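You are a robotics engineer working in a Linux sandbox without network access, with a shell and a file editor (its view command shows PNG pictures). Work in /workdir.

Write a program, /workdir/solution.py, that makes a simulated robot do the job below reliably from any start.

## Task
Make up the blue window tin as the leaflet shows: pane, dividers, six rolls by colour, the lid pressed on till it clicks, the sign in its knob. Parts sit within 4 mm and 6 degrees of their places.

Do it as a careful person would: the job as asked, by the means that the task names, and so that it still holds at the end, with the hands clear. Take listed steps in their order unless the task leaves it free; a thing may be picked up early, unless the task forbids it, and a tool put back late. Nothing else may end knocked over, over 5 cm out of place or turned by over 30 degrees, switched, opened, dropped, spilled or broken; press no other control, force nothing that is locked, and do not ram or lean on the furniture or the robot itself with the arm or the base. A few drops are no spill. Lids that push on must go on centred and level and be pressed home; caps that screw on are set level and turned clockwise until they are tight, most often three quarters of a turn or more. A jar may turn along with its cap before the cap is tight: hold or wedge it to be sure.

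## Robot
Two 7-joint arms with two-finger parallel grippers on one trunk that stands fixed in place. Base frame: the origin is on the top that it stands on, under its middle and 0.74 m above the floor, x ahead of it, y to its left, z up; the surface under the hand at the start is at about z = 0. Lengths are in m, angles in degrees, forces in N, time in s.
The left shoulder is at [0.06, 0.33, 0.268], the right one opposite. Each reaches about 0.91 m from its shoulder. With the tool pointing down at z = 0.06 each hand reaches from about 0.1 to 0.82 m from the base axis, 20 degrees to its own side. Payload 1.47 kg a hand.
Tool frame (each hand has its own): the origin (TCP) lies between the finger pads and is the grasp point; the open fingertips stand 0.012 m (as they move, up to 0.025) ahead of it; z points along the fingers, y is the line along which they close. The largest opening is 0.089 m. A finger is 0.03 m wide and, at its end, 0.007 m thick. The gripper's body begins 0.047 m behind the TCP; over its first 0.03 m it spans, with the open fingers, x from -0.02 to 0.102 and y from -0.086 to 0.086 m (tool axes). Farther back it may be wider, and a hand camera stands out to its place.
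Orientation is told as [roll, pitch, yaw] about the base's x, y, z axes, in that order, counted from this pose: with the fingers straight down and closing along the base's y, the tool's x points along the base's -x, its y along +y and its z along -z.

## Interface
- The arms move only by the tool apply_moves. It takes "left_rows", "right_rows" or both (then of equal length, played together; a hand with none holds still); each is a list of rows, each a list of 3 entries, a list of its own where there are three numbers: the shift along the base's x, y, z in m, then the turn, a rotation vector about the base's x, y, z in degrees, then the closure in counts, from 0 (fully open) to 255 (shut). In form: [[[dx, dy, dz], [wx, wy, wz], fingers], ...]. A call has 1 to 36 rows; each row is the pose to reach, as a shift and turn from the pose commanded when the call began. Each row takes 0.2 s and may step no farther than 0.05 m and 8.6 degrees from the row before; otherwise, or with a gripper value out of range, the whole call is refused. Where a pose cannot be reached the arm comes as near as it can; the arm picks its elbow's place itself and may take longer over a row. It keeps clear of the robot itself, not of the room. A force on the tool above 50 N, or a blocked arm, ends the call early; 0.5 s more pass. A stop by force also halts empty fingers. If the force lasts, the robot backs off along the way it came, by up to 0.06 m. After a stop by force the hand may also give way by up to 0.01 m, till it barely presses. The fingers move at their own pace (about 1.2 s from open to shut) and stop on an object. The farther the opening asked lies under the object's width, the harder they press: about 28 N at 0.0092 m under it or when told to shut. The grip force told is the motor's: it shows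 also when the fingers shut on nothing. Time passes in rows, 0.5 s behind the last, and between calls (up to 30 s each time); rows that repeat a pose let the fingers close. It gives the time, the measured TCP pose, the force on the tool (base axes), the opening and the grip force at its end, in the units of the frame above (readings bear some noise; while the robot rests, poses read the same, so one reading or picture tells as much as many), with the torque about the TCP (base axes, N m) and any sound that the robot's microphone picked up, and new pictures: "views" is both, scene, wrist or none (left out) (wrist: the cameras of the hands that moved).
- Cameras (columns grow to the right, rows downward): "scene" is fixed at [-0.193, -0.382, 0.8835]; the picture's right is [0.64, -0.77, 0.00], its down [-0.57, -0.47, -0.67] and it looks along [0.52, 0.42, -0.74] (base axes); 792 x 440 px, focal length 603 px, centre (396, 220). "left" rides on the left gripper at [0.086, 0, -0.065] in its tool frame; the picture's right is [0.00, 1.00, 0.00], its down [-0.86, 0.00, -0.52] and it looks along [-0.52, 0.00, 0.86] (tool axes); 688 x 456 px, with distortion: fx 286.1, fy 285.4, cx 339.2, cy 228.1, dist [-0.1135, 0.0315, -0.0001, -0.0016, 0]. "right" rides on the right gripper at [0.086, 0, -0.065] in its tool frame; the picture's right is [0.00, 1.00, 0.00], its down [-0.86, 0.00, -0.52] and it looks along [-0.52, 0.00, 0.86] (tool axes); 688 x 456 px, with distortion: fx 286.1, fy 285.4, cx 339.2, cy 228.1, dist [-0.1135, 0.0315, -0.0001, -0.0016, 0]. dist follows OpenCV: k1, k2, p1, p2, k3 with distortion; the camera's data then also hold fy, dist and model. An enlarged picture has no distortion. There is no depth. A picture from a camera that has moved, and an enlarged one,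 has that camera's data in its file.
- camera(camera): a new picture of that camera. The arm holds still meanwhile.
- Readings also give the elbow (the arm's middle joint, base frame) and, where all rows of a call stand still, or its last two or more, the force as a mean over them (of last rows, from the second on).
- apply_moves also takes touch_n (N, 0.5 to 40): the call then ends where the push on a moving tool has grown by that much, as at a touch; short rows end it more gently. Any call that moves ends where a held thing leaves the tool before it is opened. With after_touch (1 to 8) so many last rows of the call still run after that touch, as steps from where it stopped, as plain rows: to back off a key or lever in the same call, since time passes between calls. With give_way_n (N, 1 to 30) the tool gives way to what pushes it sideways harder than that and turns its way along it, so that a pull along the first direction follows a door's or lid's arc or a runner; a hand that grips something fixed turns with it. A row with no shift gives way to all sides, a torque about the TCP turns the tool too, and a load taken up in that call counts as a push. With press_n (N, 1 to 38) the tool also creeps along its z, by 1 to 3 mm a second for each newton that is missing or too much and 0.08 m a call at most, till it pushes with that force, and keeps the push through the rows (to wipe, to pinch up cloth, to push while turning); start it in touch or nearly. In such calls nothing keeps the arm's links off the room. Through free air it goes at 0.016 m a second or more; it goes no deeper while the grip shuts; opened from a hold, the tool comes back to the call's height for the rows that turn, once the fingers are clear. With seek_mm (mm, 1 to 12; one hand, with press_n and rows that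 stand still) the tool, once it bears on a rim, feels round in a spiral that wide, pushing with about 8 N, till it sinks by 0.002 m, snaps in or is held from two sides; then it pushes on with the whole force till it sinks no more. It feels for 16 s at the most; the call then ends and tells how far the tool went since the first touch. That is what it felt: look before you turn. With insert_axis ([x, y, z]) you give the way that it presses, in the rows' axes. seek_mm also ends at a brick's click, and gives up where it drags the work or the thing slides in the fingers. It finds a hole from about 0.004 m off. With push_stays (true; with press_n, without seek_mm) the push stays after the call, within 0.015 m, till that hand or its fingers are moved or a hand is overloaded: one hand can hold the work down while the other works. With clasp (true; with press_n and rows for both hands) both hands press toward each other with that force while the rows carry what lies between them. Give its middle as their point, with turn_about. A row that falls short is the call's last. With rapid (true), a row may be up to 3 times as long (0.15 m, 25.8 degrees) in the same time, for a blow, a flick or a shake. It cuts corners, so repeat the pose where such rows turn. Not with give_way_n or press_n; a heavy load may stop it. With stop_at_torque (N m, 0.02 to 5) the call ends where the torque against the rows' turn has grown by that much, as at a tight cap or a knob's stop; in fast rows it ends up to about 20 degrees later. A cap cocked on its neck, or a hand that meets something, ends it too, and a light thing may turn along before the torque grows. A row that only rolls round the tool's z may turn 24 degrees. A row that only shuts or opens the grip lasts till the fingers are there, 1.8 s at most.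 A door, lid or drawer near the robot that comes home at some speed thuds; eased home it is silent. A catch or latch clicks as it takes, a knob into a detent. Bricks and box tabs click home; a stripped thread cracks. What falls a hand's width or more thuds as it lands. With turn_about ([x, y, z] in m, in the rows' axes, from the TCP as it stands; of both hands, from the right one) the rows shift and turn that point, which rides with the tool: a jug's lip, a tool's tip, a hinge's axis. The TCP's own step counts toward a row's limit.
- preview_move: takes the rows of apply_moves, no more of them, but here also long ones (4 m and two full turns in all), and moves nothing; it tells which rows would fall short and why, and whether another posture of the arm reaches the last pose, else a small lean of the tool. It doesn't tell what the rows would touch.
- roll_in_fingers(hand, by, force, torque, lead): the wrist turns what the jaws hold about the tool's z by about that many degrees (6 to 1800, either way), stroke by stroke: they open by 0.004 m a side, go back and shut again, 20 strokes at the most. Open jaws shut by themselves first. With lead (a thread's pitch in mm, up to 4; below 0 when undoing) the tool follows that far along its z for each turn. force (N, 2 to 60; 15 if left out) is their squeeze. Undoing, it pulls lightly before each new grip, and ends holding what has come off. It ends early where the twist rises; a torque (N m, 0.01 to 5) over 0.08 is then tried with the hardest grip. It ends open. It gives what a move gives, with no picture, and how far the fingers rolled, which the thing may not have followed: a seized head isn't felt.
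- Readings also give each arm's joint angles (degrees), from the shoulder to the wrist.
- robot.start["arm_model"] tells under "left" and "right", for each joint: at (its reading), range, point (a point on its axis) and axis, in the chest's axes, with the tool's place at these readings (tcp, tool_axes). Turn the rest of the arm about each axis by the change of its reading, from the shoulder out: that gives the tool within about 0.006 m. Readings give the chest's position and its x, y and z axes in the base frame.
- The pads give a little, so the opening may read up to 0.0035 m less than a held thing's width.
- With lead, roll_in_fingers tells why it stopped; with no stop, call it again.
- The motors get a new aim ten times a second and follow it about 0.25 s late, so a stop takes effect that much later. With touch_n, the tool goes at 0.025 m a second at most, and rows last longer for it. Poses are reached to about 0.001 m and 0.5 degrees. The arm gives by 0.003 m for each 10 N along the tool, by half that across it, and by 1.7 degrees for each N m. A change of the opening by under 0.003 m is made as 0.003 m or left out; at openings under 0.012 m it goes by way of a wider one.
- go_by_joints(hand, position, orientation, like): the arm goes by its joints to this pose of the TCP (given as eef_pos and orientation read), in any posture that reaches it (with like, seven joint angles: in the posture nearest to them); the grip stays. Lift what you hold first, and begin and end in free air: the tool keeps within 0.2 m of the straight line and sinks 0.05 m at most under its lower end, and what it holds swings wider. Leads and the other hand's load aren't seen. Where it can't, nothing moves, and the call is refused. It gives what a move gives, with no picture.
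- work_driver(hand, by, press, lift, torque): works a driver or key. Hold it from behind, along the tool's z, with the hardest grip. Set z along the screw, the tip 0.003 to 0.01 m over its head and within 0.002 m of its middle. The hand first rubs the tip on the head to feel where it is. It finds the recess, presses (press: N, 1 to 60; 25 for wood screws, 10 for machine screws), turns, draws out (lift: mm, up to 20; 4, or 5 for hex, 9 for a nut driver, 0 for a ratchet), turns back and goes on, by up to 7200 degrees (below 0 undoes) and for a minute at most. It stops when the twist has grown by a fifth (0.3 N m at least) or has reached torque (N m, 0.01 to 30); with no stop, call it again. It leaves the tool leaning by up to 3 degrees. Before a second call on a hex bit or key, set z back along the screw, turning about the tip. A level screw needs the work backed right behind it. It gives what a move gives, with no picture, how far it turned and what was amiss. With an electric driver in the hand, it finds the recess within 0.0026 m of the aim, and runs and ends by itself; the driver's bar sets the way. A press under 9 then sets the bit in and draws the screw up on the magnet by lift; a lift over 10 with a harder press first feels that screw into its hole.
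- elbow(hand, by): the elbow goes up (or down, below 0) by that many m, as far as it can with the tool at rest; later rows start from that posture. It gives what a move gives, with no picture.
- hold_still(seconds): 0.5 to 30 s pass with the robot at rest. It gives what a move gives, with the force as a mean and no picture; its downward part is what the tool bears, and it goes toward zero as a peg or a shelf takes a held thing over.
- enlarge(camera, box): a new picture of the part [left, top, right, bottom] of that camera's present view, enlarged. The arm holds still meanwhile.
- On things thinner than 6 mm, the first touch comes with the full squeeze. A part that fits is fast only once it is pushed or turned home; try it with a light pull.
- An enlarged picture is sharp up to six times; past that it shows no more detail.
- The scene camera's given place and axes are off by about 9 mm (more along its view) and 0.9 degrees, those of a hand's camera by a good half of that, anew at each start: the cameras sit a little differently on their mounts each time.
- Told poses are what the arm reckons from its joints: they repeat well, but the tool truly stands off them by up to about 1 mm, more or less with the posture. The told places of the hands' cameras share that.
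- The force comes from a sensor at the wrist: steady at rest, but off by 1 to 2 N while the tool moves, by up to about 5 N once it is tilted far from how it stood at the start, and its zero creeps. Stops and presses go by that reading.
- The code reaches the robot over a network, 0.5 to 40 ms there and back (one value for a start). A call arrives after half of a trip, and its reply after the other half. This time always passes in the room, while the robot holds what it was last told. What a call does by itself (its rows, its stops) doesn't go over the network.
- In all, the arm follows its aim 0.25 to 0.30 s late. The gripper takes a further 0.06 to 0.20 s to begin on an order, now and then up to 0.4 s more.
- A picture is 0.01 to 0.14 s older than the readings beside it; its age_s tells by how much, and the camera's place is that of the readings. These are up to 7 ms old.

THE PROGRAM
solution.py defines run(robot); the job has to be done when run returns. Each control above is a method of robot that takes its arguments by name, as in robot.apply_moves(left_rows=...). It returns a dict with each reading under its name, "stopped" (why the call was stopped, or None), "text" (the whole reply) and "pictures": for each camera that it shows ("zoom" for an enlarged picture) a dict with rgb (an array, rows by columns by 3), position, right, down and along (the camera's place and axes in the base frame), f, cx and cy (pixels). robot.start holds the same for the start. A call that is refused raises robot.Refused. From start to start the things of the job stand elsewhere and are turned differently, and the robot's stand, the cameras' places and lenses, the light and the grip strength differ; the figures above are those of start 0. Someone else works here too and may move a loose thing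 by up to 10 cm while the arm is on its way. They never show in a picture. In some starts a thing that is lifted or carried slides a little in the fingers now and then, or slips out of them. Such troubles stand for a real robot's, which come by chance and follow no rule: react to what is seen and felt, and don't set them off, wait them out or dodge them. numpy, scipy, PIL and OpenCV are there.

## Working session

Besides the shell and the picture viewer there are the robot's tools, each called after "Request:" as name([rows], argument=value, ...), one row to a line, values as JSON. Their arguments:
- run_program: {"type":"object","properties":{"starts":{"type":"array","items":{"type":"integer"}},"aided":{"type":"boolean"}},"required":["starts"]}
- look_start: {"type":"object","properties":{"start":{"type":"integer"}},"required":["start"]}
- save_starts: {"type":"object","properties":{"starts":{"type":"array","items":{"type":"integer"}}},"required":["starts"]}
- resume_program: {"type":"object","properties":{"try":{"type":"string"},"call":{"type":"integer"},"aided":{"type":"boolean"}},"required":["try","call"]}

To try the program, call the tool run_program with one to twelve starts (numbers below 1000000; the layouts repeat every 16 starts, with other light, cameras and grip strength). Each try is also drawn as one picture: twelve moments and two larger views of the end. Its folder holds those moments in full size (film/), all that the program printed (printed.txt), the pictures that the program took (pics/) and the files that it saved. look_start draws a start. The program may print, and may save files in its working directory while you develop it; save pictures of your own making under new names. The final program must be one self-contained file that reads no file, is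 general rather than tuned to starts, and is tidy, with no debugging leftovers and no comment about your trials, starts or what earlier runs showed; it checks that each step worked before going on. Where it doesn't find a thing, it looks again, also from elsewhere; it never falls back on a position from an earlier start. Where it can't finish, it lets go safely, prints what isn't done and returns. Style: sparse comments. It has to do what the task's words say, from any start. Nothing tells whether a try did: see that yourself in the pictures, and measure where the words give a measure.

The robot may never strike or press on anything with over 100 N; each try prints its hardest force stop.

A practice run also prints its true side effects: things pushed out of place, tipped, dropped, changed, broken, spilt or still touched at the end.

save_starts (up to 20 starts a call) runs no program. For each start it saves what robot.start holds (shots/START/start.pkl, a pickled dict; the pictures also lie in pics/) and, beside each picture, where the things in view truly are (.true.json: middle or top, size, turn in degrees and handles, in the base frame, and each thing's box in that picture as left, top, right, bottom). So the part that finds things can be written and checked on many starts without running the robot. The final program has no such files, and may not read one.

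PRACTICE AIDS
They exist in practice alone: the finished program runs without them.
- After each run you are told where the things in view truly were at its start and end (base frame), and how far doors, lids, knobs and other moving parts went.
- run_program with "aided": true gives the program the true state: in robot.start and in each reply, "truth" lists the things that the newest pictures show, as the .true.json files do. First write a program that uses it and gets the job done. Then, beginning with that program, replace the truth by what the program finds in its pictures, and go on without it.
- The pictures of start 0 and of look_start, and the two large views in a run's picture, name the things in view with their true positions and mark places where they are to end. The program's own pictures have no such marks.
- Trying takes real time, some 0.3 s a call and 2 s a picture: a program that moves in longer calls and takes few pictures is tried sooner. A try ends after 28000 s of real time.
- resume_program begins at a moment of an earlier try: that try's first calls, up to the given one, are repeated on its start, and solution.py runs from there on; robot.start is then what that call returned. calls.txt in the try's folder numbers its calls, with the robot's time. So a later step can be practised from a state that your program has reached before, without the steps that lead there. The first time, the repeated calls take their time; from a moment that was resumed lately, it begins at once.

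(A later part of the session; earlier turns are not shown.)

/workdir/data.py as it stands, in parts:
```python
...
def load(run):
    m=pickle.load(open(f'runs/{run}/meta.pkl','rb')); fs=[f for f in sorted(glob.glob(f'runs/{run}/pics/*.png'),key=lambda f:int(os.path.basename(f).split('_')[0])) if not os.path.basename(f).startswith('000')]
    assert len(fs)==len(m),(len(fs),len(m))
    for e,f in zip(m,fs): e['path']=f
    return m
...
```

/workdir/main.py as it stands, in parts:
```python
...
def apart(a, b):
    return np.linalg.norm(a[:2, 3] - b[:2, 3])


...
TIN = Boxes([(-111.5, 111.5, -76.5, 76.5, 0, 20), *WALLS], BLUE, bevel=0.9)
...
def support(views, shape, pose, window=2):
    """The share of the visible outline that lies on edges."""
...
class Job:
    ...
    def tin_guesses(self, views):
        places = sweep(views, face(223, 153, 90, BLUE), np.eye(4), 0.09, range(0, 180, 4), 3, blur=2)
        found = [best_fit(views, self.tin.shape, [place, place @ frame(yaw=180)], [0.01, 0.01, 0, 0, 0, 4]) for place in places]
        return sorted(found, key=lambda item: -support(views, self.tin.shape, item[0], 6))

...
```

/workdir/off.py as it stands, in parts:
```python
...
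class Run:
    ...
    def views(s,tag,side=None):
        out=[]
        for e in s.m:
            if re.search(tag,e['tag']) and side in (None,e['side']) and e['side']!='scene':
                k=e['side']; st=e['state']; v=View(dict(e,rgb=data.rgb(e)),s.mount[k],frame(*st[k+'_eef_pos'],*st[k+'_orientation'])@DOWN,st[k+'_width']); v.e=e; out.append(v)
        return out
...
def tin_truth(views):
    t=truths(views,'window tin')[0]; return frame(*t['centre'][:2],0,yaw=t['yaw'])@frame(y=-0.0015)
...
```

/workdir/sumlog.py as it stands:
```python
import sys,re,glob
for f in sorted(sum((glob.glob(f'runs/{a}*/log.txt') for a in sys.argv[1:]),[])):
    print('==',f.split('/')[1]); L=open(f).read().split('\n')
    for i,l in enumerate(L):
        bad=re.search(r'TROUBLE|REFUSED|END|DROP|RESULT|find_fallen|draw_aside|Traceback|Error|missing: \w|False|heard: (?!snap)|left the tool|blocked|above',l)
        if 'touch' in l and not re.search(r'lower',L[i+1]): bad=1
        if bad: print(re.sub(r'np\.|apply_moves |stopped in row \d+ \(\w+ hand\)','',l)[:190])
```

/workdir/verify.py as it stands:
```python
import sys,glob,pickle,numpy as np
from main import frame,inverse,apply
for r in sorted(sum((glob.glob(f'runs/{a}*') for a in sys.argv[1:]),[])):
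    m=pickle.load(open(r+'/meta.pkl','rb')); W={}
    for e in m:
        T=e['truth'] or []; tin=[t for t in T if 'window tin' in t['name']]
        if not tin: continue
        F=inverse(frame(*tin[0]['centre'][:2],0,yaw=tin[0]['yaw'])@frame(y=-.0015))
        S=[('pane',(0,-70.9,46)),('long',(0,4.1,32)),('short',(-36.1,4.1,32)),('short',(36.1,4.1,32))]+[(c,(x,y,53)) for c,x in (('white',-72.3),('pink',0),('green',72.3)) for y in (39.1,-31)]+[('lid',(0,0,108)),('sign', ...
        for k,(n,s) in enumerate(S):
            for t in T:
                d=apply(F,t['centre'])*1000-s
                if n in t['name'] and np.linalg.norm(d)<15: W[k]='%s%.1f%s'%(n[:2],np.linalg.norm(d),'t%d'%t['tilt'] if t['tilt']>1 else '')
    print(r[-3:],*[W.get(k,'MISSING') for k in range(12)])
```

Request:
run_program(starts=[343,344,334,335,336,337,338,339], aided=true)

```text
start 343: the program ran to its end; ended at 1383 s after 724 calls; force stops 0; side effects: none; picture: runs/024_start343/film.png
truly, at the start (base frame, m): blue window tin middle [0.28, 0.164, 0.045], turned 166.0 degrees; window pane middle [0.462, 0.511, 0.05], turned -79.0 degrees; long divider middle [0.413, 0.502, 0.036], turned -79.0 degrees; short divider middle [0.321, 0.453, 0.036], turned -79.0 degrees; short divider middle [0.358, 0.522, 0.036], turned -79.0 degrees; yellow sign middle [0.266, 0.474, 0.036], turned -79.0 degrees; white cracker roll middle [0.386, -0.108, 0.057], turned -82.0 degrees; white cracker roll middle [0.464, -0.196, 0.057], turned -42.0 degrees; pink cracker roll middle [0.39, -0.315, 0.025], turned -174.0 degrees; pink cracker roll middle [0.471, -0.027, 0.057], turned -122.0 degrees; green cracker roll middle [0.39, -0.023, 0.057], turned -122.0 degrees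; green cracker roll middle [0.468, -0.111, 0.057], turned -82.0 degrees; blue tin lid middle [0.213, -0.113, 0.038], turned -113.0 degrees; cracker tin leaflet middle [0.617, 0.192, 0.133], turned -92.0 degrees; slotted board middle [0.364, 0.492, 0.011], turned -79.0 degrees; roll board middle [0.334, -0.106, 0.004], turned -92.0 degrees
truly, at the end (base frame, m): blue window tin middle [0.281, 0.165, 0.045], turned 166.0 degrees; yellow sign middle [0.282, 0.167, 0.151], turned 166.0 degrees; blue tin lid middle [0.281, 0.167, 0.108], turned 166.0 degrees; slotted board middle [0.364, 0.492, 0.011], turned -79.0 degrees; roll board middle [0.334, -0.106, 0.004], turned -93.0 degrees
The tin is made up.

start 344: the program ran to its end; ended at 1668 s after 903 calls; force stops 0; side effects: none; picture: runs/024_start344/film.png
truly, at the start (base frame, m): blue window tin middle [0.24, -0.13, 0.045], turned 12.0 degrees; window pane middle [0.485, 0.169, 0.05], turned -89.0 degrees; long divider middle [0.435, 0.168, 0.036], turned -89.0 degrees; short divider middle [0.336, 0.137, 0.036], turned -89.0 degrees; short divider middle [0.385, 0.198, 0.036], turned -89.0 degrees; yellow sign middle [0.285, 0.167, 0.036], turned -89.0 degrees; white cracker roll middle [0.432, -0.372, 0.057], turned -79.0 degrees; white cracker roll middle [0.607, -0.449, 0.025], turned -91.0 degrees; pink cracker roll middle [0.433, -0.457, 0.057], turned -39.0 degrees; pink cracker roll middle [0.512, -0.285, 0.057], turned -119.0 degrees; green cracker roll middle [0.43, -0.287, 0.057], turned -119.0 degrees; green cracker roll middle [0.514, -0.37, 0.057], turned -79.0 degrees; blue tin lid middle [0.3, -0.374, 0.038], turned -89.0 degrees; cracker tin leaflet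 middle [0.648, -0.041, 0.133], turned -88.0 degrees; roll board middle [0.38, -0.373, 0.004], turned -89.0 degrees; slotted board middle [0.385, 0.168, 0.011], turned -89.0 degrees
truly, at the end (base frame, m): blue window tin middle [0.236, -0.129, 0.045], turned 11.0 degrees; window pane middle [0.251, -0.2, 0.046], turned 11.0 degrees; short divider middle [0.202, -0.134, 0.032], turned -77.0 degrees; short divider middle [0.273, -0.119, 0.032], turned -78.0 degrees; yellow sign middle [0.237, -0.131, 0.151], turned 12.0 degrees; white cracker roll middle [0.172, -0.177, 0.053], turned 88.0 degrees; pink cracker roll middle [0.244, -0.162, 0.053], turned -19.0 degrees; green cracker roll middle [0.313, -0.148, 0.053], turned -168.0 degrees; blue tin lid middle [0.237, -0.131, 0.108], turned 11.0 degrees; slotted board middle [0.382, 0.168, 0.011], turned -89.0 degrees; roll board middle [0.38, -0.373, 0.004], turned -89.0 degrees
Trying again: the white roll is not in the fingers.
Trying again: there is no way to the white roll's seat.
Trying again: the green roll is not in the fingers.
The tin is made up.

start 334: the program ran to its end; ended at 1182 s after 621 calls; force stops 0; side effects: none; picture: runs/024_start334/film.png
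truly, at the start (base frame, m): blue window tin middle [0.25, 0.144, 0.045], turned -175.0 degrees; window pane middle [0.452, 0.444, 0.05], turned -94.0 degrees; long divider middle [0.402, 0.447, 0.036], turned -94.0 degrees; short divider middle [0.3, 0.424, 0.036], turned -94.0 degrees; short divider middle [0.354, 0.48, 0.036], turned -94.0 degrees; yellow sign middle [0.252, 0.457, 0.036], turned -94.0 degrees; white cracker roll middle [0.394, -0.136, 0.057], turned -79.0 degrees; white cracker roll middle [0.477, -0.22, 0.057], turned -39.0 degrees; pink cracker roll middle [0.395, -0.221, 0.057], turned -39.0 degrees; pink cracker roll middle [0.475, -0.05, 0.057], turned -119.0 degrees; green cracker roll middle [0.393, -0.051, 0.057], turned -119.0 degrees; green cracker roll middle [0.476, -0.135, 0.057], turned -79.0 degrees; blue tin lid middle [0.216, -0.148, 0.038], turned 173.0 degrees; roll board middle [0.342, -0.137, 0.004], turned -89.0 degrees; cracker tin leaflet middle [0.612, 0.185, 0.133], turned -90.0 degrees; slotted board middle [0.352, 0.451, 0.011], turned -94.0 degrees
truly, at the end (base frame, m): blue window tin middle [0.249, 0.146, 0.045], turned -175.0 degrees; window pane middle [0.243, 0.218, 0.046], turned -176.0 degrees; long divider middle [0.249, 0.143, 0.032], turned -175.0 degrees; short divider middle [0.285, 0.146, 0.032], turned 95.0 degrees; short divider middle [0.213, 0.14, 0.032], turned 95.0 degrees; yellow sign middle [0.249, 0.148, 0.151], turned -176.0 degrees; white cracker roll middle [0.317, 0.185, 0.053], turned 57.0 degrees; pink cracker roll middle [0.246, 0.178, 0.053], turned 37.0 degrees; green cracker roll middle [0.174, 0.173, 0.053], turned 136.0 degrees; blue tin lid middle [0.249, 0.147, 0.108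], turned -175.0 degrees; slotted board middle [0.349, 0.45, 0.011], turned -94.0 degrees; roll board middle [0.342, -0.137, 0.004], turned -89.0 degrees
The tin is made up.

start 335: the program ran to its end; ended at 1843 s after 985 calls; force stops 0; side effects: none; picture: runs/024_start335/film.png
truly, at the start (base frame, m): blue window tin middle [0.269, 0.061, 0.045], turned -170.0 degrees; window pane middle [0.494, 0.342, 0.05], turned -82.0 degrees; long divider middle [0.445, 0.334, 0.036], turned -82.0 degrees; short divider middle [0.35, 0.29, 0.036], turned -82.0 degrees; short divider middle [0.391, 0.357, 0.036], turned -82.0 degrees; yellow sign middle [0.296, 0.312, 0.036], turned -82.0 degrees; white cracker roll middle [0.433, -0.271, 0.057], turned -80.0 degrees; white cracker roll middle [0.544, -0.379, 0.057], turned -52.0 degrees; pink cracker roll middle [0.433, -0.356, 0.057], turned -40.0 degrees; pink cracker roll middle [0.509, -0.07, 0.025], turned 1.0 degrees; green cracker roll middle [0.438, -0.199, 0.057], turned -175.0 degrees; green cracker roll middle [0.515, -0.27, 0.057], turned -80.0 degrees; blue tin lid middle [0.301, -0.271, 0.038], turned -90.0 degrees; roll board middle [0.381, -0.271, 0.004], turned -90.0 degrees; cracker tin leaflet middle [0.65, 0.04, 0.133], turned -90.0 degrees; slotted board middle [0.395, 0.327, 0.011], turned -82.0 degrees
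truly, at the end (base frame, m): blue window tin middle [0.27, 0.061, 0.045], turned -169.0 degrees; window pane middle [0.257, 0.132, 0.046], turned 11.0 degrees; short divider middle [0.306, 0.065, 0.032], turned -80.0 degrees; short divider middle [0.235, 0.053, 0.032], turned 101.0 degrees; yellow sign middle [0.27, 0.062, 0.151], turned 11.0 degrees; white cracker roll middle [0.335, 0.107, 0.053], turned -23.0 degrees; pink cracker roll middle [0.264, 0.091, 0.053], turned -89.0 degrees; green cracker roll middle [0.194, 0.077, 0.053], turned -141.0 degrees; blue tin lid middle [0.27, 0.062, 0.108], turned -169.0 degrees; roll board middle [0.381, -0.271, 0.004], turned -90.0 degrees; slotted board middle [0.397, 0.327, 0.011], turned -82.0 degrees
Trying again: the short divider is not in the fingers.
Trying again: the short divider is not in the fingers.
Trying again: the pink roll seems to have been moved.
Trying again: the pink roll is not where it was.
Trying again: the green roll is not in the fingers.
The tin is made up.

start 336: the program ran to its end; ended at 1203 s after 643 calls; force stops 0; side effects: none; picture: runs/024_start336/film.png
truly, at the start (base frame, m): blue window tin middle [0.314, 0.148, 0.045], turned 152.0 degrees; window pane middle [0.493, 0.438, 0.05], turned -92.0 degrees; long divider middle [0.443, 0.44, 0.036], turned -92.0 degrees; short divider middle [0.342, 0.415, 0.036], turned -92.0 degrees; short divider middle [0.394, 0.473, 0.036], turned -92.0 degrees; yellow sign middle [0.293, 0.447, 0.036], turned -92.0 degrees; white cracker roll middle [0.386, -0.199, 0.057], turned 97.0 degrees; white cracker roll middle [0.458, -0.265, 0.057], turned 120.0 degrees; pink cracker roll middle [0.356, -0.355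, 0.025], turned 174.0 degrees; pink cracker roll middle [0.471, -0.074, 0.057], turned -126.0 degrees; green cracker roll middle [0.379, -0.058, 0.057], turned 79.0 degrees; green cracker roll middle [0.462, -0.158, 0.057], turned -86.0 degrees; blue tin lid middle [0.209, -0.136, 0.038], turned 88.0 degrees; cracker tin leaflet middle [0.628, 0.136, 0.133], turned -96.0 degrees; slotted board middle [0.393, 0.443, 0.011], turned -92.0 degrees; roll board middle [0.329, -0.145, 0.004], turned -96.0 degrees
truly, at the end (base frame, m): blue window tin middle [0.316, 0.151, 0.045], turned 151.0 degrees; window pane middle [0.35, 0.215, 0.046], turned 151.0 degrees; short divider middle [0.346, 0.132, 0.032], turned 61.0 degrees; short divider middle [0.283, 0.166, 0.032], turned 61.0 degrees; yellow sign middle [0.316, 0.153, 0.151], turned 152.0 degrees; pink cracker roll middle [0.331, 0.18, 0.053], turned -152.0 degrees; green cracker roll middle [0.267, 0.215, 0.053], turned 99.0 degrees; blue tin lid middle [0.316, 0.153, 0.108], turned 151.0 degrees; roll board middle [0.329, -0.145, 0.004], turned -96.0 degrees; slotted board middle [0.392, 0.443, 0.011], turned -92.0 degrees
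The tin is made up.

start 337: the program ran to its end; ended at 1315 s after 713 calls; force stops 0; side effects: none; picture: runs/024_start337/film.png
truly, at the start (base frame, m): blue window tin middle [0.264, 0.015, 0.045], turned 14.0 degrees; window pane middle [0.479, 0.307, 0.05], turned -84.0 degrees; long divider middle [0.429, 0.302, 0.036], turned -84.0 degrees; short divider middle [0.333, 0.261, 0.036], turned -84.0 degrees; short divider middle [0.376, 0.326, 0.036], turned -84.0 degrees; yellow sign middle [0.28, 0.286, 0.036], turned -84.0 degrees; white cracker roll middle [0.422, -0.288, 0.057], turned -80.0 degrees; white cracker roll middle [0.528, -0.405, 0.057], turned -15.0 degrees; pink cracker roll middle [0.441, -0.407, 0.057], turned 144.0 degrees; pink cracker roll middle [0.504, -0.203, 0.057], turned -120.0 degrees; green cracker roll middle [0.422, -0.203, 0.057], turned -120.0 degrees; green cracker roll middle [0.504, -0.288, 0.057], turned -80.0 degrees; blue tin lid middle [0.29, -0.288, 0.038], turned -90.0 degrees; roll board middle [0.37, -0.288, 0.004], turned -90.0 degrees; cracker tin leaflet middle [0.637, 0.026, 0.133], turned -89.0 degrees; slotted board middle [0.38, 0.296, 0.011], turned -84.0 degrees
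truly, at the end (base frame, m): blue window tin middle [0.264, 0.017, 0.045], turned 14.0 degrees; window pane middle [0.28, -0.054, 0.046], turned 14.0 degrees; short divider middle [0.228, 0.01, 0.032], turned -76.0 degrees; short divider middle [0.297, 0.027, 0.032], turned -76.0 degrees; yellow sign middle [0.263, 0.015, 0.151], turned 14.0 degrees; white cracker roll middle [0.201, -0.032, 0.053], turned 25.0 degrees; pink cracker roll middle [0.271, -0.014, 0.053], turned -19.0 degrees; green cracker roll middle [0.341, 0.003, 0.053], turned -41.0 degrees; blue tin lid middle [0.264, 0.015, 0.108], turned -166.0 degrees; roll board middle [0.37, -0.288, 0.004], turned -90.0 degrees; slotted board middle [0.375, 0.296, 0.011], turned -84.0 degrees
Trying again: the long divider is not in the fingers.
The tin is made up.

start 338: the program ran to its end; ended at 1248 s after 679 calls; force stops 0; side effects: none; picture: runs/024_start338/film.png
truly, at the start (base frame, m): blue window tin middle [0.214, 0.095, 0.045], turned 8.0 degrees; window pane middle [0.422, 0.351, 0.05], turned -92.0 degrees; long divider middle [0.372, 0.354, 0.036], turned -92.0 degrees; short divider middle [0.271, 0.328, 0.036], turned -92.0 degrees; short divider middle [0.323, 0.386, 0.036], turned -92.0 degrees; yellow sign middle [0.222, 0.36, 0.036], turned -92.0 degrees; white cracker roll middle [0.398, -0.251, 0.057], turned -78.0 degrees; white cracker roll middle [0.484, -0.332, 0.057], turned -38.0 degrees; pink cracker roll middle [0.402, -0.336, 0.057], turned -38.0 degrees; pink cracker roll middle [0.477, -0.162, 0.057], turned -118.0 degrees; green cracker roll middle [0.395, -0.166, 0.057], turned -118.0 degrees; green cracker roll middle [0.48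, -0.247, 0.057], turned -78.0 degrees; blue tin lid middle [0.238, -0.22, 0.037], turned 90.0 degrees; roll board middle [0.346, -0.253, 0.004], turned -88.0 degrees; cracker tin leaflet middle [0.61, 0.082, 0.133], turned -86.0 degrees; slotted board middle [0.322, 0.356, 0.011], turned -92.0 degrees
truly, at the end (base frame, m): blue window tin middle [0.214, 0.095, 0.045], turned 8.0 degrees; window pane middle [0.225, 0.023, 0.046], turned -172.0 degrees; short divider middle [0.249, 0.102, 0.032], turned 99.0 degrees; short divider middle [0.178, 0.092, 0.032], turned 98.0 degrees; yellow sign middle [0.215, 0.093, 0.151], turned -171.0 degrees; white cracker roll middle [0.147, 0.051, 0.053], turned 62.0 degrees; pink cracker roll middle [0.219, 0.062, 0.053], turned 62.0 degrees; green cracker roll middle [0.29, 0.074, 0.053], turned 0.0 degrees; blue tin lid middle [0.214, 0.093, 0.108], turned 9.0 degrees; roll board middle [0.346, -0.253, 0.004], turned -88.0 degrees; slotted board middle [0.32, 0.356, 0.011], turned -92.0 degrees
The tin is made up.

start 339: the program ran to its end; ended at 1214 s after 730 calls; force stops 7, the hardest at 87 N; side effects: none; picture: runs/024_start339/film.png
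truly, at the start (base frame, m): blue window tin middle [0.225, 0.0, 0.045], turned -155.0 degrees; window pane middle [0.433, 0.293, 0.05], turned -85.0 degrees; long divider middle [0.384, 0.288, 0.036], turned -85.0 degrees; short divider middle [0.287, 0.249, 0.036], turned -85.0 degrees; short divider middle [0.331, 0.313, 0.036], turned -85.0 degrees; yellow sign middle [0.234, 0.274, 0.036], turned -85.0 degrees; white cracker roll middle [0.41, -0.309, 0.057], turned -65.0 degrees; white cracker roll middle [0.512, -0.37, 0.057], turned -25.0 degrees; pink cracker roll middle [0.432, -0.391, 0.057], turned -25.0 degrees; pink cracker roll middle [0.496, -0.099, 0.049], turned 6.0 degrees; green cracker roll middle [0.388, -0.227, 0.057], turned -105.0 degrees; green cracker roll middle [0.489, -0.287, 0.057], turned -65.0 degrees; blue tin lid middle [0.283, -0.343, 0.038], turned -75.0 degrees; roll board middle [0.36, -0.322, 0.004], turned -75.0 degrees; cracker tin leaflet middle [0.612, 0.076, 0.133], turned -83.0 degrees; slotted board middle [0.334, 0.283, 0.011], turned -85.0 degrees
truly, at the end (base frame, m): blue window tin middle [0.226, -0.002, 0.045], turned -155.0 degrees; window pane middle [0.195, 0.064, 0.046], turned 25.0 degrees; long divider middle [0.227, -0.003, 0.032], turned 25.0 degrees; short divider middle [0.259, 0.012, 0.032], turned -65.0 degrees; short divider middle [0.194, -0.019, 0.032], turned -65.0 degrees; yellow sign middle [0.234, 0.274, 0.036], turned -84.0 degrees; white cracker roll middle [0.306, -0.005, 0.053], turned 31.0 degrees; white cracker roll middle [0.279, 0.058, 0.053], turned 109.0 degrees; pink cracker roll middle [0.212, 0.027, 0.053], turned 90.0 degrees; pink cracker roll middle [0.243, -0.036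, 0.053], turned 103.0 degrees; green cracker roll middle [0.424, -0.295, 0.057], turned -112.0 degrees; green cracker roll middle [0.176, -0.066, 0.053], turned 51.0 degrees; blue tin lid middle [0.283, -0.343, 0.038], turned -75.0 degrees; cracker tin leaflet middle [0.612, 0.076, 0.133], turned -83.0 degrees
Trying again: the green roll seems to have been moved.
Trying again: the green roll is not where it was.
Trying again: stopped (right hand): the force on the tool passed its limit at 58 N (the readings are from after the stop); the commanded pose is now the measured one.
Trying again: stopped (right hand): the force on the tool passed its limit at 61 N (the readings are from after the stop); the commanded pose is now the measured one.
Trying again: stopped (right hand): the force on the tool passed its limit at 87 N (the readings are from after the stop); the commanded pose is now the measured one.
Trying again: stopped (right hand): the force on the tool passed its limit at 59 N (the readings are from after the stop); the commanded pose is now the measured one.
Trying again: stopped (right hand): the force on the tool passed its limit at 61 N (the readings are from after the stop); the commanded pose is now the measured one.
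Trying again: stopped (right hand): the force on the tool passed its limit at 76 N (the readings are from after the stop); the commanded pose is now the measured one.
Not done: green roll, lid, sign
```

```bash
cd /workdir && python3 verify.py 024 && python3 sumlog.py 024_start344 024_start335 024_start337; grep -n "" runs/024_start339/log.txt | tail -62 | cut -c1-250
```

```text
334 pa0.3 lo0.5 sh0.6 sh0.4 wh0.3 wh1.2 pi0.5 pi0.4 gr0.8 gr0.9 li0.5 si0.5
335 pa0.8 lo0.7 sh0.3 sh1.4 wh0.9 wh0.4 pi1.8 pi1.9 gr0.9 gr2.4 li0.6 si0.6
336 pa1.3 lo0.8 sh0.8 sh0.3 wh1.9 wh0.6 pi1.8 pi0.9 gr1.0 gr1.6 li1.0 si1.0
337 pa1.7 lo2.0 sh0.9 sh1.9 wh2.0 wh0.7 pi1.0 pi1.0 gr1.1 gr1.0 li0.7 si1.5
338 pa1.0 lo0.7 sh0.6 sh0.7 wh1.7 wh1.8 pi0.8 pi0.9 gr1.5 gr1.1 li0.6 si0.9
339 pa0.6 lo1.4 sh1.4 sh0.7 wh1.5 wh1.2 pi1.1 pi0.5 gr0.7 MISSING MISSING MISSING
343 pa0.9 lo0.8 sh0.5 sh1.0 wh0.9 wh0.0 pi0.5 pi0.5 gr1.0 gr1.0 li0.7 si0.8
344 pa1.2 lo1.6 sh2.0 sh2.1 wh0.9 wh2.4 pi0.2 pi2.1 gr0.9 gr0.9 li0.9 si0.9
== 024_start335
   392   #212 left [391.6 357.2 183.2] F [-0.2, -0.4, -0.3] w 0.0 : the held thing left the tool
   392 TROUBLE #212 pick:short_divider the short divider is not in the fingers [0.96]
   434 find_parts #241 short divider None  missing: short divider
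   458 find_fallen:short_divider #253 [0.71, 0.71, 0.71, 0.71, 0.71, 0.71] [334.9 346.8 24.2][98.3 0.5 99.1] vs truth [-1.7 -4.0 -0.4] tilt 90
   524   #283 left [356.7 398.9 47.2] F [-0.5, -0.3, 1.7] w 0.0472 : the held thing left the tool
   525 TROUBLE #284 pick:short_divider the short divider is not in the fingers [0.84]
   565 find_parts #313 short divider None  missing: short divider
   589 find_fallen:short_divider #325 [0.87, 0.87, 0.82, 0.82, 0.87, 0.65] [344.9 348.5 27.7][93.4 -0.8 97.6] vs truth [-1.0 2.2 2.4] tilt 90
   932 TROUBLE #492 pick:pink_roll the pink roll seems to have been moved [0.22]
   968 TROUBLE #515 inspect:pink_roll the pink roll is not where it was [0.19]
  1410   #749 go_by_joints right [433.9 -50.1 240.3] F [-7.0, 8.2, -1.2] w 0.04 heard: thud | stopped (right hand): the held thing left the tool
  1410 TROUBLE #749 set_in:green_roll the green roll is not in the fingers []
  1512   #802 right [533.8 -20.8 74.6] F [0.1, 0.2, 0.7] w 0.0301 : touch
  1520 draw_aside:green_roll #806 
  1843 END mem 450 [('short divider', 3), ('pink roll', 3), ('green roll', 2)]
== 024_start337
   230   #130 go_by_joints left [321.4 36.7 240.7] F [0.1, 0.1, 0.0] w 0.0 stopped (left hand): the held thing left the tool
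   230 TROUBLE #130 set_in:long_divider the long divider is not in the fingers []
   266 find_parts #157 long divider None  missing: long divider
   289 find_fallen:long_divider #170 [0.89, 0.89, 0.89, 0.89, 0.89, 0.51] [308.5 48.2 61.6][96.9 -27.3 -2.1] vs truth [-0.6 0.9 -0.4] tilt 97
   396   #228 right [257.4 15.0 156.8] F [-0.4, 0.2, -0.2] w 0.0028 : touch
   400   #231 right [256.8 15.2 155.1] F [-0.4, 0.2, -0.3] w 0.0028 : touch
   403   #234 right [258.5 15.4 157.8] F [-1.2, 0.0, 0.3] w 0.0028 : touch
  1315 END mem 430 [('long divider', 2)]
== 024_start344
   512   #270 right [431.9 -370.4 240.3] F [0.4, -0.2, -0.7] w 0.04 heard: thud | : the held thing left the tool
   512 TROUBLE #270 pick:white_roll the white roll is not in the fingers [0.86]
   762   REFUSED #411 go_by_joints left [ 0.175 -0.176  0.24 ] [  0.  -0. 102.] it found no way there; nothing moved
   762   REFUSED #412 go_by_joints left [ 0.175 -0.176  0.24 ] [  0.  -0. 102.] it found no way there; nothing moved
   762   REFUSED #413 go_by_joints left [ 0.175 -0.176  0.24 ] [  0.  -0. 102.] it found no way there; nothing moved
   762 TROUBLE #413 set_in:white_roll there is no way to the white roll's seat []
  1196   #638 right [429.4 -286.4 238.4] F [0.4, 0.1, -0.4] w 0.04 : the held thing left the tool
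  1196 TROUBLE #638 pick:green_roll the green roll is not in the fingers [0.83]
  1383 check:green_roll #742 False [0.84, 0.84] [2.1 -4.2 -1.1][0.0 0.0 0.0] vs truth [0.2 -0.0 -1.1] tilt 0
  1668 END mem 390 [('white roll', 2), ('white roll', 2), ('green roll', 3)]
132:  1124   #655 hold_still right [257.8 -292.9 234.5] F [0.0, 0.2, 0.0] w 0.0888 stops so far: 3, the hardest at 87 N
133:  1125   #657 go_by_joints right [299.9 -293.0 234.2] F [0.1, 0.5, -0.1] w 0.0888 stops so far: 3, the hardest at 87 N
134:  1128   #658 go_by_joints right [363.7 -352.0 268.3] F [0.1, 0.5, -0.3] w 0.0888 stops so far: 3, the hardest at 87 N
135:  1128   #659 hold_still right [363.5 -351.8 268.2] F [0.2, 0.3, -0.5] w 0.0888 stops so far: 3, the hardest at 87 N
136:  1132   #661 go_by_joints right [299.8 -394.9 234.2] F [0.4, 0.6, -0.3] w 0.0888 stops so far: 3, the hardest at 87 N
137:  1132   #662 go_by_joints right [250.5 -395.0 234.0] F [0.4, 0.4, -0.4] w 0.0888 stops so far: 3, the hardest at 87 N
138:  1134   #663 hold_still right [250.9 -395.0 234.3] F [0.4, 0.3, -0.2] w 0.0888 stops so far: 3, the hardest at 87 N
139:  1135   #665 go_by_joints right [300.5 -394.9 234.2] F [0.3, 0.5, -0.3] w 0.0888 stops so far: 3, the hardest at 87 N
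140:  1136   #666 go_by_joints right [460.5 -320.0 369.6] F [0.1, 0.1, -0.5] w 0.0888 stops so far: 3, the hardest at 87 N
141:  1137   #667 hold_still right [460.2 -320.4 369.6] F [0.1, 0.1, -0.4] w 0.0888 stops so far: 3, the hardest at 87 N
142:  1140   #669 go_by_joints right [500.2 -380.5 370.1] F [0.0, 0.3, 0.0] w 0.0888 stops so far: 3, the hardest at 87 N
143:  1141   #670 hold_still right [500.3 -380.2 370.0] F [0.0, 0.4, -0.4] w 0.0888 stops so far: 3, the hardest at 87 N
144:  1143   #672 go_by_joints right [499.6 -99.6 369.7] F [0.3, 0.1, -0.2] w 0.0888 stops so far: 3, the hardest at 87 N
145:  1144   #673 hold_still right [499.9 -100.3 369.7] F [0.3, -0.2, -0.3] w 0.0888 stops so far: 3, the hardest at 87 N
146:  1147   #675 go_by_joints right [459.8 -220.3 370.2] F [-0.2, 0.7, -0.4] w 0.0888 stops so far: 3, the hardest at 87 N
147:  1148   #676 hold_still right [459.8 -220.3 370.0] F [0.0, 0.5, -0.1] w 0.0888 stops so far: 3, the hardest at 87 N
148:  1151   #678 go_by_joints right [405.6 -624.3 392.4] F [0.4, 0.9, -0.1] w 0.0888 stops so far: 4, the hardest at 87 N | stopped (right hand): the force on the tool passed its limit at 59 N (the readings are from after the stop)
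149:  1151 TROUBLE #678 overview stopped (right hand): the force on the tool passed its limit at 59 N (the readings are from after the stop); the commanded pose is now the measured one []
150:  1151 recover #678 
151:  1154   #679 go_by_joints right [300.0 -292.4 234.0] F [0.0, 0.0, -0.1] w 0.0888 stops so far: 4, the hardest at 87 N
152:  1155   #680 go_by_joints right [257.9 -292.9 234.7] F [0.7, 0.6, -0.2] w 0.0888 stops so far: 4, the hardest at 87 N
153:  1156   #681 hold_still right [258.2 -292.8 234.9] F [0.6, 0.5, -0.1] w 0.0888 stops so far: 4, the hardest at 87 N
154:  1157   #683 go_by_joints right [300.5 -292.9 235.2] F [0.3, 0.3, -0.3] w 0.0888 stops so far: 4, the hardest at 87 N
155:  1160   #684 go_by_joints right [363.7 -351.6 269.0] F [0.2, 0.5, -0.3] w 0.0888 stops so far: 4, the hardest at 87 N
156:  1161   #685 hold_still right [363.5 -351.5 268.9] F [0.3, 0.7, -0.4] w 0.0888 stops so far: 4, the hardest at 87 N
157:  1164   #687 go_by_joints right [299.9 -394.6 234.2] F [0.1, 0.0, -0.3] w 0.0888 stops so far: 4, the hardest at 87 N
158:  1165   #688 go_by_joints right [250.6 -395.2 234.2] F [0.1, 0.4, 0.0] w 0.0888 stops so far: 4, the hardest at 87 N
159:  1166   #689 hold_still right [250.9 -395.2 234.4] F [0.2, 0.2, -0.3] w 0.0888 stops so far: 4, the hardest at 87 N
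160:  1167   #691 go_by_joints right [300.1 -395.8 234.2] F [-0.1, 0.2, -0.5] w 0.0888 stops so far: 4, the hardest at 87 N
161:  1168   #692 go_by_joints right [420.3 -339.8 369.8] F [0.1, 0.6, -0.7] w 0.0888 stops so far: 4, the hardest at 87 N
162:  1169   #693 hold_still right [420.1 -340.0 369.8] F [0.1, 0.5, -0.4] w 0.0888 stops so far: 4, the hardest at 87 N
163:  1172   #695 go_by_joints right [460.1 -400.2 370.2] F [0.2, 0.1, 0.1] w 0.0888 stops so far: 4, the hardest at 87 N
164:  1173   #696 hold_still right [460.1 -399.9 370.2] F [0.2, 0.1, -0.2] w 0.0888 stops so far: 4, the hardest at 87 N
165:  1175   #698 go_by_joints right [459.8 -119.2 370.3] F [0.1, -0.1, -0.4] w 0.0888 stops so far: 4, the hardest at 87 N
166:  1176   #699 hold_still right [459.9 -119.9 370.4] F [0.1, -0.2, -0.3] w 0.0888 stops so far: 4, the hardest at 87 N
167:  1179   #701 go_by_joints right [419.3 -240.7 370.2] F [0.2, 0.4, -0.3] w 0.0888 stops so far: 4, the hardest at 87 N
168:  1180   #702 hold_still right [419.5 -240.6 370.1] F [0.4, 0.3, -0.2] w 0.0888 stops so far: 4, the hardest at 87 N
169:  1182   #704 go_by_joints right [399.7 -615.9 393.9] F [0.8, 1.1, -0.3] w 0.0888 stops so far: 5, the hardest at 87 N | stopped (right hand): the force on the tool passed its limit at 61 N (the readings are from after the stop)
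170:  1182 TROUBLE #704 overview stopped (right hand): the force on the tool passed its limit at 61 N (the readings are from after the stop); the commanded pose is now the measured one []
171:  1182 recover #704 
172:  1186   #705 go_by_joints right [299.5 -292.7 234.2] F [0.0, 0.2, -0.2] w 0.0888 stops so far: 5, the hardest at 87 N
173:  1187   #706 go_by_joints right [257.8 -293.4 233.8] F [0.1, 0.2, -0.3] w 0.0888 stops so far: 5, the hardest at 87 N
174:  1188   #707 hold_still right [258.1 -293.4 234.1] F [0.2, 0.5, -0.1] w 0.0888 stops so far: 5, the hardest at 87 N
175:  1189   #709 go_by_joints right [300.3 -293.4 233.6] F [-0.3, 0.1, -0.3] w 0.0888 stops so far: 5, the hardest at 87 N
176:  1192   #710 go_by_joints right [363.7 -351.5 269.1] F [0.3, 0.8, -0.3] w 0.0888 stops so far: 5, the hardest at 87 N
177:  1192   #711 hold_still right [363.5 -351.4 268.8] F [0.3, 0.3, -0.5] w 0.0888 stops so far: 5, the hardest at 87 N
178:  1196   #713 go_by_joints right [299.9 -395.2 234.4] F [0.2, 0.1, -0.2] w 0.0888 stops so far: 5, the hardest at 87 N
179:  1197   #714 go_by_joints right [250.6 -395.1 234.3] F [0.0, 0.1, -0.1] w 0.0888 stops so far: 5, the hardest at 87 N
180:  1198   #715 hold_still right [250.6 -395.0 234.2] F [0.2, 0.0, -0.2] w 0.0888 stops so far: 5, the hardest at 87 N
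181:  1199   #717 go_by_joints right [370.5 -365.0 369.8] F [0.3, 0.3, -0.3] w 0.0888 stops so far: 5, the hardest at 87 N
182:  1200   #718 hold_still right [370.0 -365.2 369.5] F [0.2, 0.1, -0.2] w 0.0888 stops so far: 5, the hardest at 87 N
183:  1203   #720 go_by_joints right [410.1 -425.3 369.8] F [-0.3, 0.2, -0.2] w 0.0888 stops so far: 5, the hardest at 87 N
184:  1204   #721 hold_still right [410.0 -425.1 369.8] F [-0.3, 0.2, 0.0] w 0.0888 stops so far: 5, the hardest at 87 N
185:  1206   #723 go_by_joints right [409.2 -144.4 370.1] F [-0.1, -0.2, -0.4] w 0.0888 stops so far: 5, the hardest at 87 N
186:  1207   #724 hold_still right [409.5 -145.4 370.1] F [-0.1, -0.1, -0.4] w 0.0888 stops so far: 5, the hardest at 87 N
187:  1210   #726 go_by_joints right [369.7 -265.0 369.7] F [-0.3, 0.5, -0.6] w 0.0888 stops so far: 5, the hardest at 87 N
188:  1211   #727 hold_still right [369.6 -264.8 369.6] F [-0.3, 0.4, -0.4] w 0.0888 stops so far: 5, the hardest at 87 N
189:  1213   #729 go_by_joints right [380.6 -609.3 400.6] F [0.1, 5.6, 0.7] w 0.0888 stops so far: 6, the hardest at 87 N | stopped (right hand): the force on the tool passed its limit at 76 N (the readings are from after the stop)
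190:  1213 TROUBLE #729 overview stopped (right hand): the force on the tool passed its limit at 76 N (the readings are from after the stop); the commanded pose is now the measured one []
191:  1213 recover #729 
192:  1214   #730 go_by_joints right [383.6 -610.6 398.7] F [0.0, 1.1, -0.3] w 0.0888 stops so far: 7, the hardest at 87 N | stopped (right hand): the force on the tool passed its limit at 63 N (the readings are from after the stop)
193:  1214 END mem 374 [('green roll', 8), ('lid', 0), ('sign', 0)]
```

View /workdir/runs/024_start339/film.png

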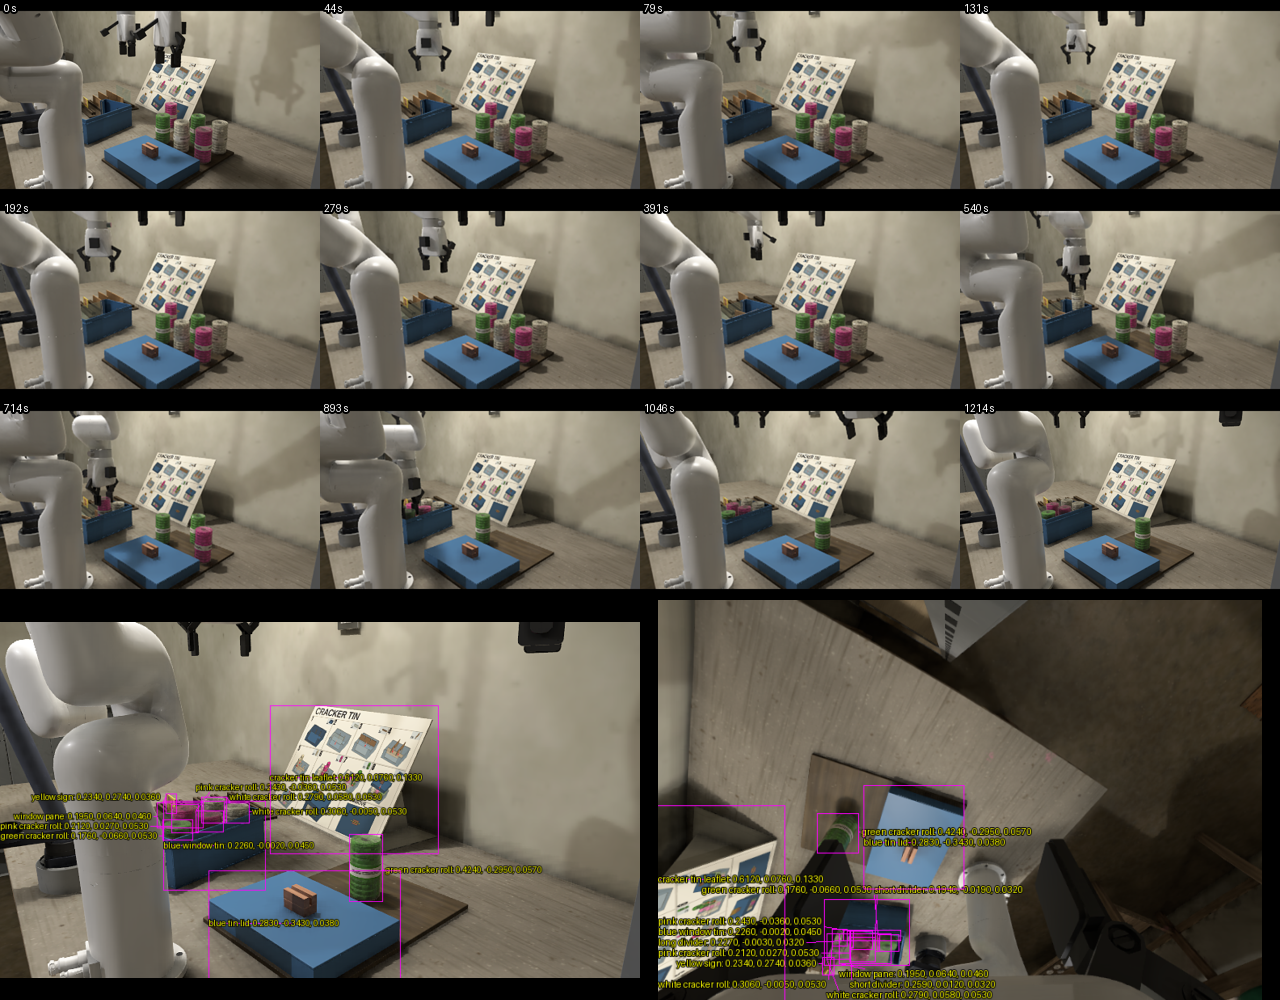

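```bash
cd /workdir && grep -v "stops so far" runs/024_start339/log.txt | sed -n '78,100p' | cut -c1-230; cat data.py; cat t29.py; cat see.py
```

```text
   966 check:white_roll #539 True [0.95, 0.95] [0.3 1.8 -0.3][0.0 0.0 -0.0] vs truth [-0.7 0.7 -0.3] tilt 0
   966 check:pink_roll #539 True [0.86, 0.87] [0.6 1.1 -0.1][0.0 0.0 -0.0] vs truth [-0.1 0.1 -0.1] tilt 0
   966 check:pink_roll #539 True [0.9, 0.9] [0.5 0.1 -0.6][0.0 0.0 -0.0] vs truth [-0.1 0.5 -0.6] tilt 0
   966 check:green_roll #539 True [0.9, 0.9] [0.7 -0.1 -0.2][0.0 0.0 -0.0] vs truth [1.2 0.0 -0.2] tilt 0
   966 review #539 right 0.86 [225.2 -0.3 0.0][0.0 0.0 -154.8] vs truth [0.0 -0.4 -0.0] tilt 0
   981 TROUBLE #549 inspect:green_roll the green roll is not where it was [0.22]
   981 recover #549 
  1013 find_parts #574 green roll [424.1 -294.7 57.3][0.0 0.0 0.0] vs truth [0.1 0.3 0.3] tilt 0 missing: 
  1056 TROUBLE #601 overview stopped (right hand): the force on the tool passed its limit at 58 N (the readings are from after the stop); the commanded pose is now the measured one []
  1056 recover #601 
  1088 TROUBLE #627 overview stopped (right hand): the force on the tool passed its limit at 61 N (the readings are from after the stop); the commanded pose is now the measured one []
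  1088 recover #627 
  1118 TROUBLE #652 overview stopped (right hand): the force on the tool passed its limit at 87 N (the readings are from after the stop); the commanded pose is now the measured one []
  1118 recover #652 
  1151 TROUBLE #678 overview stopped (right hand): the force on the tool passed its limit at 59 N (the readings are from after the stop); the commanded pose is now the measured one []
  1151 recover #678 
  1182 TROUBLE #704 overview stopped (right hand): the force on the tool passed its limit at 61 N (the readings are from after the stop); the commanded pose is now the measured one []
  1182 recover #704 
  1213 TROUBLE #729 overview stopped (right hand): the force on the tool passed its limit at 76 N (the readings are from after the stop); the commanded pose is now the measured one []
  1213 recover #729 
  1214 END mem 374 [('green roll', 8), ('lid', 0), ('sign', 0)]
import pickle,glob,os,numpy as np
from PIL import Image
def load(run):
    m=pickle.load(open(f'runs/{run}/meta.pkl','rb')); fs=[f for f in sorted(glob.glob(f'runs/{run}/pics/*.png'),key=lambda f:int(os.path.basename(f).split('_')[0])) if not os.path.basename(f).startswith('000')]
    assert len(fs)==len(m),(len(fs),len(m))
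    for e,f in zip(m,fs): e['path']=f
    return m
def rgb(e): return np.array(Image.open(e['path']).convert('RGB'))
RUNS=['010_start12','011_start104','011_start106','011_start111','011_start112']
if __name__=='__main__':
    import sys,re
    print(' '.join(e['path'] for r in sys.argv[2:] for e in load(r) if re.search(sys.argv[1],e['tag'])))
from off import *
import main,glob,sys,itertools
class Rob: start=pickle.load(open('shots/0/start.pkl','rb'))
for r in sorted(glob.glob('runs/01[79]*')+glob.glob('runs/02[01]*'))[int(sys.argv[1])::2]:
    R=Run(r[5:]); R.mount={k:np.zeros(6) for k in R.mount}
    R.m=[list(g) for t,g in itertools.groupby(R.m,key=lambda e:e['tag']) if 'overview' in t][0]; V=R.views(''); j=Job(Rob); T=tin_truth(V)
    print(r[-3:],*['%d:%.2f'%(1000*apart(p,T),support(V,TIN,p,6)) for p,s in j.tin_guesses(V)],end=' | ')
import sys
from off import *
# see.py cols scale run:lo-hi[:tag] ...
ims=[]
for a in sys.argv[3:]:
    r,rng,*tag=a.split(':'); lo,hi=map(int,rng.split('-')); R=Run(r); R.m=[e for e in R.m if lo<=e['n']<=hi]
    for v in R.views(tag[0] if tag else ''):
        im=v.picture['rgb'].copy(); cv2.putText(im,'%s #%d %s'%(r[-3:],v.e['n'],v.e['tag'][-22:]),(5,22),0,.7,(255,0,0),2); ims.append(im)
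sheet(ims,int(sys.argv[1]),'v/a.png',float(sys.argv[2]))
```

```bash
cd /workdir && cat off.py; cat > t33.py <<'E'
from off import *
import main,glob,sys,itertools
class Rob: start=pickle.load(open('shots/0/start.pkl','rb'))
for r in sorted(sum((glob.glob(f'runs/{a}*') for a in sys.argv[1:]),[])):
    R=Run(r[5:]); M=R.m
    groups=[list(g) for t,g in itertools.groupby(M,key=lambda e:e['tag']) if 'overview' in t]
    for g in groups[1:3]:
        if len(g)<4: continue
        R.m=g[:8]; V=R.views(''); j=Job(Rob); T=tin_truth(V)
        print(r[-3:],g[0]['n'],len(V),*['%d:%.2f/%.2f'%(1000*apart(p,T),support(V,TIN,p,6),s) for p,s in j.tin_guesses(V)],'true %.2f/%.2f'%(support(V,TIN,T,6),support(V,TIN,T)),flush=True)
E
python3 t33.py 024_start339 024_start335 024_start344 022 020
```

```text
import data,pickle,os,re,time
from main import *
np.set_printoptions(suppress=True,linewidth=200,precision=2)
class Run:
    def __init__(s,name):
        s.name=name; s.m=data.load(name); f=f'runs/{name}/mount.pkl'
        s.mount=pickle.load(open(f,'rb')) if os.path.exists(f) else {k:np.zeros(6) for k in ('left','right')}
    def views(s,tag,side=None):
        out=[]
        for e in s.m:
            if re.search(tag,e['tag']) and side in (None,e['side']) and e['side']!='scene':
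                k=e['side']; st=e['state']; v=View(dict(e,rgb=data.rgb(e)),s.mount[k],frame(*st[k+'_eef_pos'],*st[k+'_orientation'])@DOWN,st[k+'_width']); v.e=e; out.append(v)
        return out
def truths(views,name):
    out=[]
    for v in views:
        for t in v.e['truth'] or []:
            if name in t['name'] and all(np.linalg.norm(np.subtract(t['centre'],o['centre']))>0.02 for o in out): out.append(t)
    return out
def tin_truth(views):
    t=truths(views,'window tin')[0]; return frame(*t['centre'][:2],0,yaw=t['yaw'])@frame(y=-0.0015)
def diff(a,b):
    d=inverse(a)@b; return np.r_[d[:3,3]*1000,Rotation.from_matrix(d[:3,:3]).as_rotvec(degrees=True)]
def draw(view,items,k=1):
    im=cv2.resize(view.picture['rgb'],None,fx=k,fy=k,interpolation=cv2.INTER_CUBIC)
    for shape,pose,*col in items:
        for u in view.outline(shape,pose)[1]: cv2.circle(im,tuple(int(round(a)) for a in (u+.5)*k-.5),1,col[0] if col else (255,0,0),-1)
    return im
def sheet(ims,cols,path,sc=1):
    h=max(i.shape[0] for i in ims); w=max(i.shape[1] for i in ims); S=np.zeros((h*-(-len(ims)//cols),w*cols,3),np.uint8)
    for n,i in enumerate(ims): S[n//cols*h:n//cols*h+i.shape[0],n%cols*w:n%cols*w+i.shape[1]]=i if i.ndim==3 else i[...,None]
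    cv2.imwrite(path,cv2.resize(S,None,fx=sc,fy=sc,interpolation=cv2.INTER_AREA)[...,::-1])
215 346 8 0:0.93/0.79 289:0.61/0.33 49:0.48/0.35 true 0.93/0.77
217 311 8 1:0.98/0.69 335:0.61/0.24 283:0.32/0.17 true 0.97/0.60
217 713 8 2:0.81/0.57 35:0.44/0.21 50:0.44/0.26 true 0.82/0.53
218 434 8 2:0.94/0.76 50:0.42/0.33 373:0.39/0.20 true 0.94/0.63
218 841 8 2:0.73/0.55 14:0.53/0.33 18:0.41/0.26 true 0.72/0.44
326 332 8 323:0.59/0.27 184:0.36/0.18 294:0.34/0.15 true 0.95/0.53
330 174 8 1:0.98/0.83 4:0.90/0.57 35:0.47/0.30 true 0.98/0.79
331 695 8 291:0.56/0.35 331:0.36/0.26 236:0.35/0.23 true 0.94/0.75
335 219 8 1:0.97/0.87 337:0.68/0.34 47:0.44/0.38 true 0.97/0.87
335 291 8 1:0.98/0.88 338:0.58/0.33 48:0.46/0.39 true 0.98/0.81
339 552 8 350:0.63/0.40 373:0.49/0.29 322:0.42/0.27 true 0.95/0.89
339 591 4 346:0.64/0.29 318:0.41/0.33 371:0.31/0.17 true 0.83/0.67
344 274 8 0:0.97/0.74 248:0.60/0.37 215:0.39/0.22 true 0.97/0.72
344 642 8 249:0.55/0.37 185:0.49/0.23 209:0.39/0.26 true 0.89/0.55
```

```bash
cd /workdir; python3 see.py 4 0.5 024_start343:0-13 024_start339:0-13 024_start336:0-13
```

```text
(no output)
```

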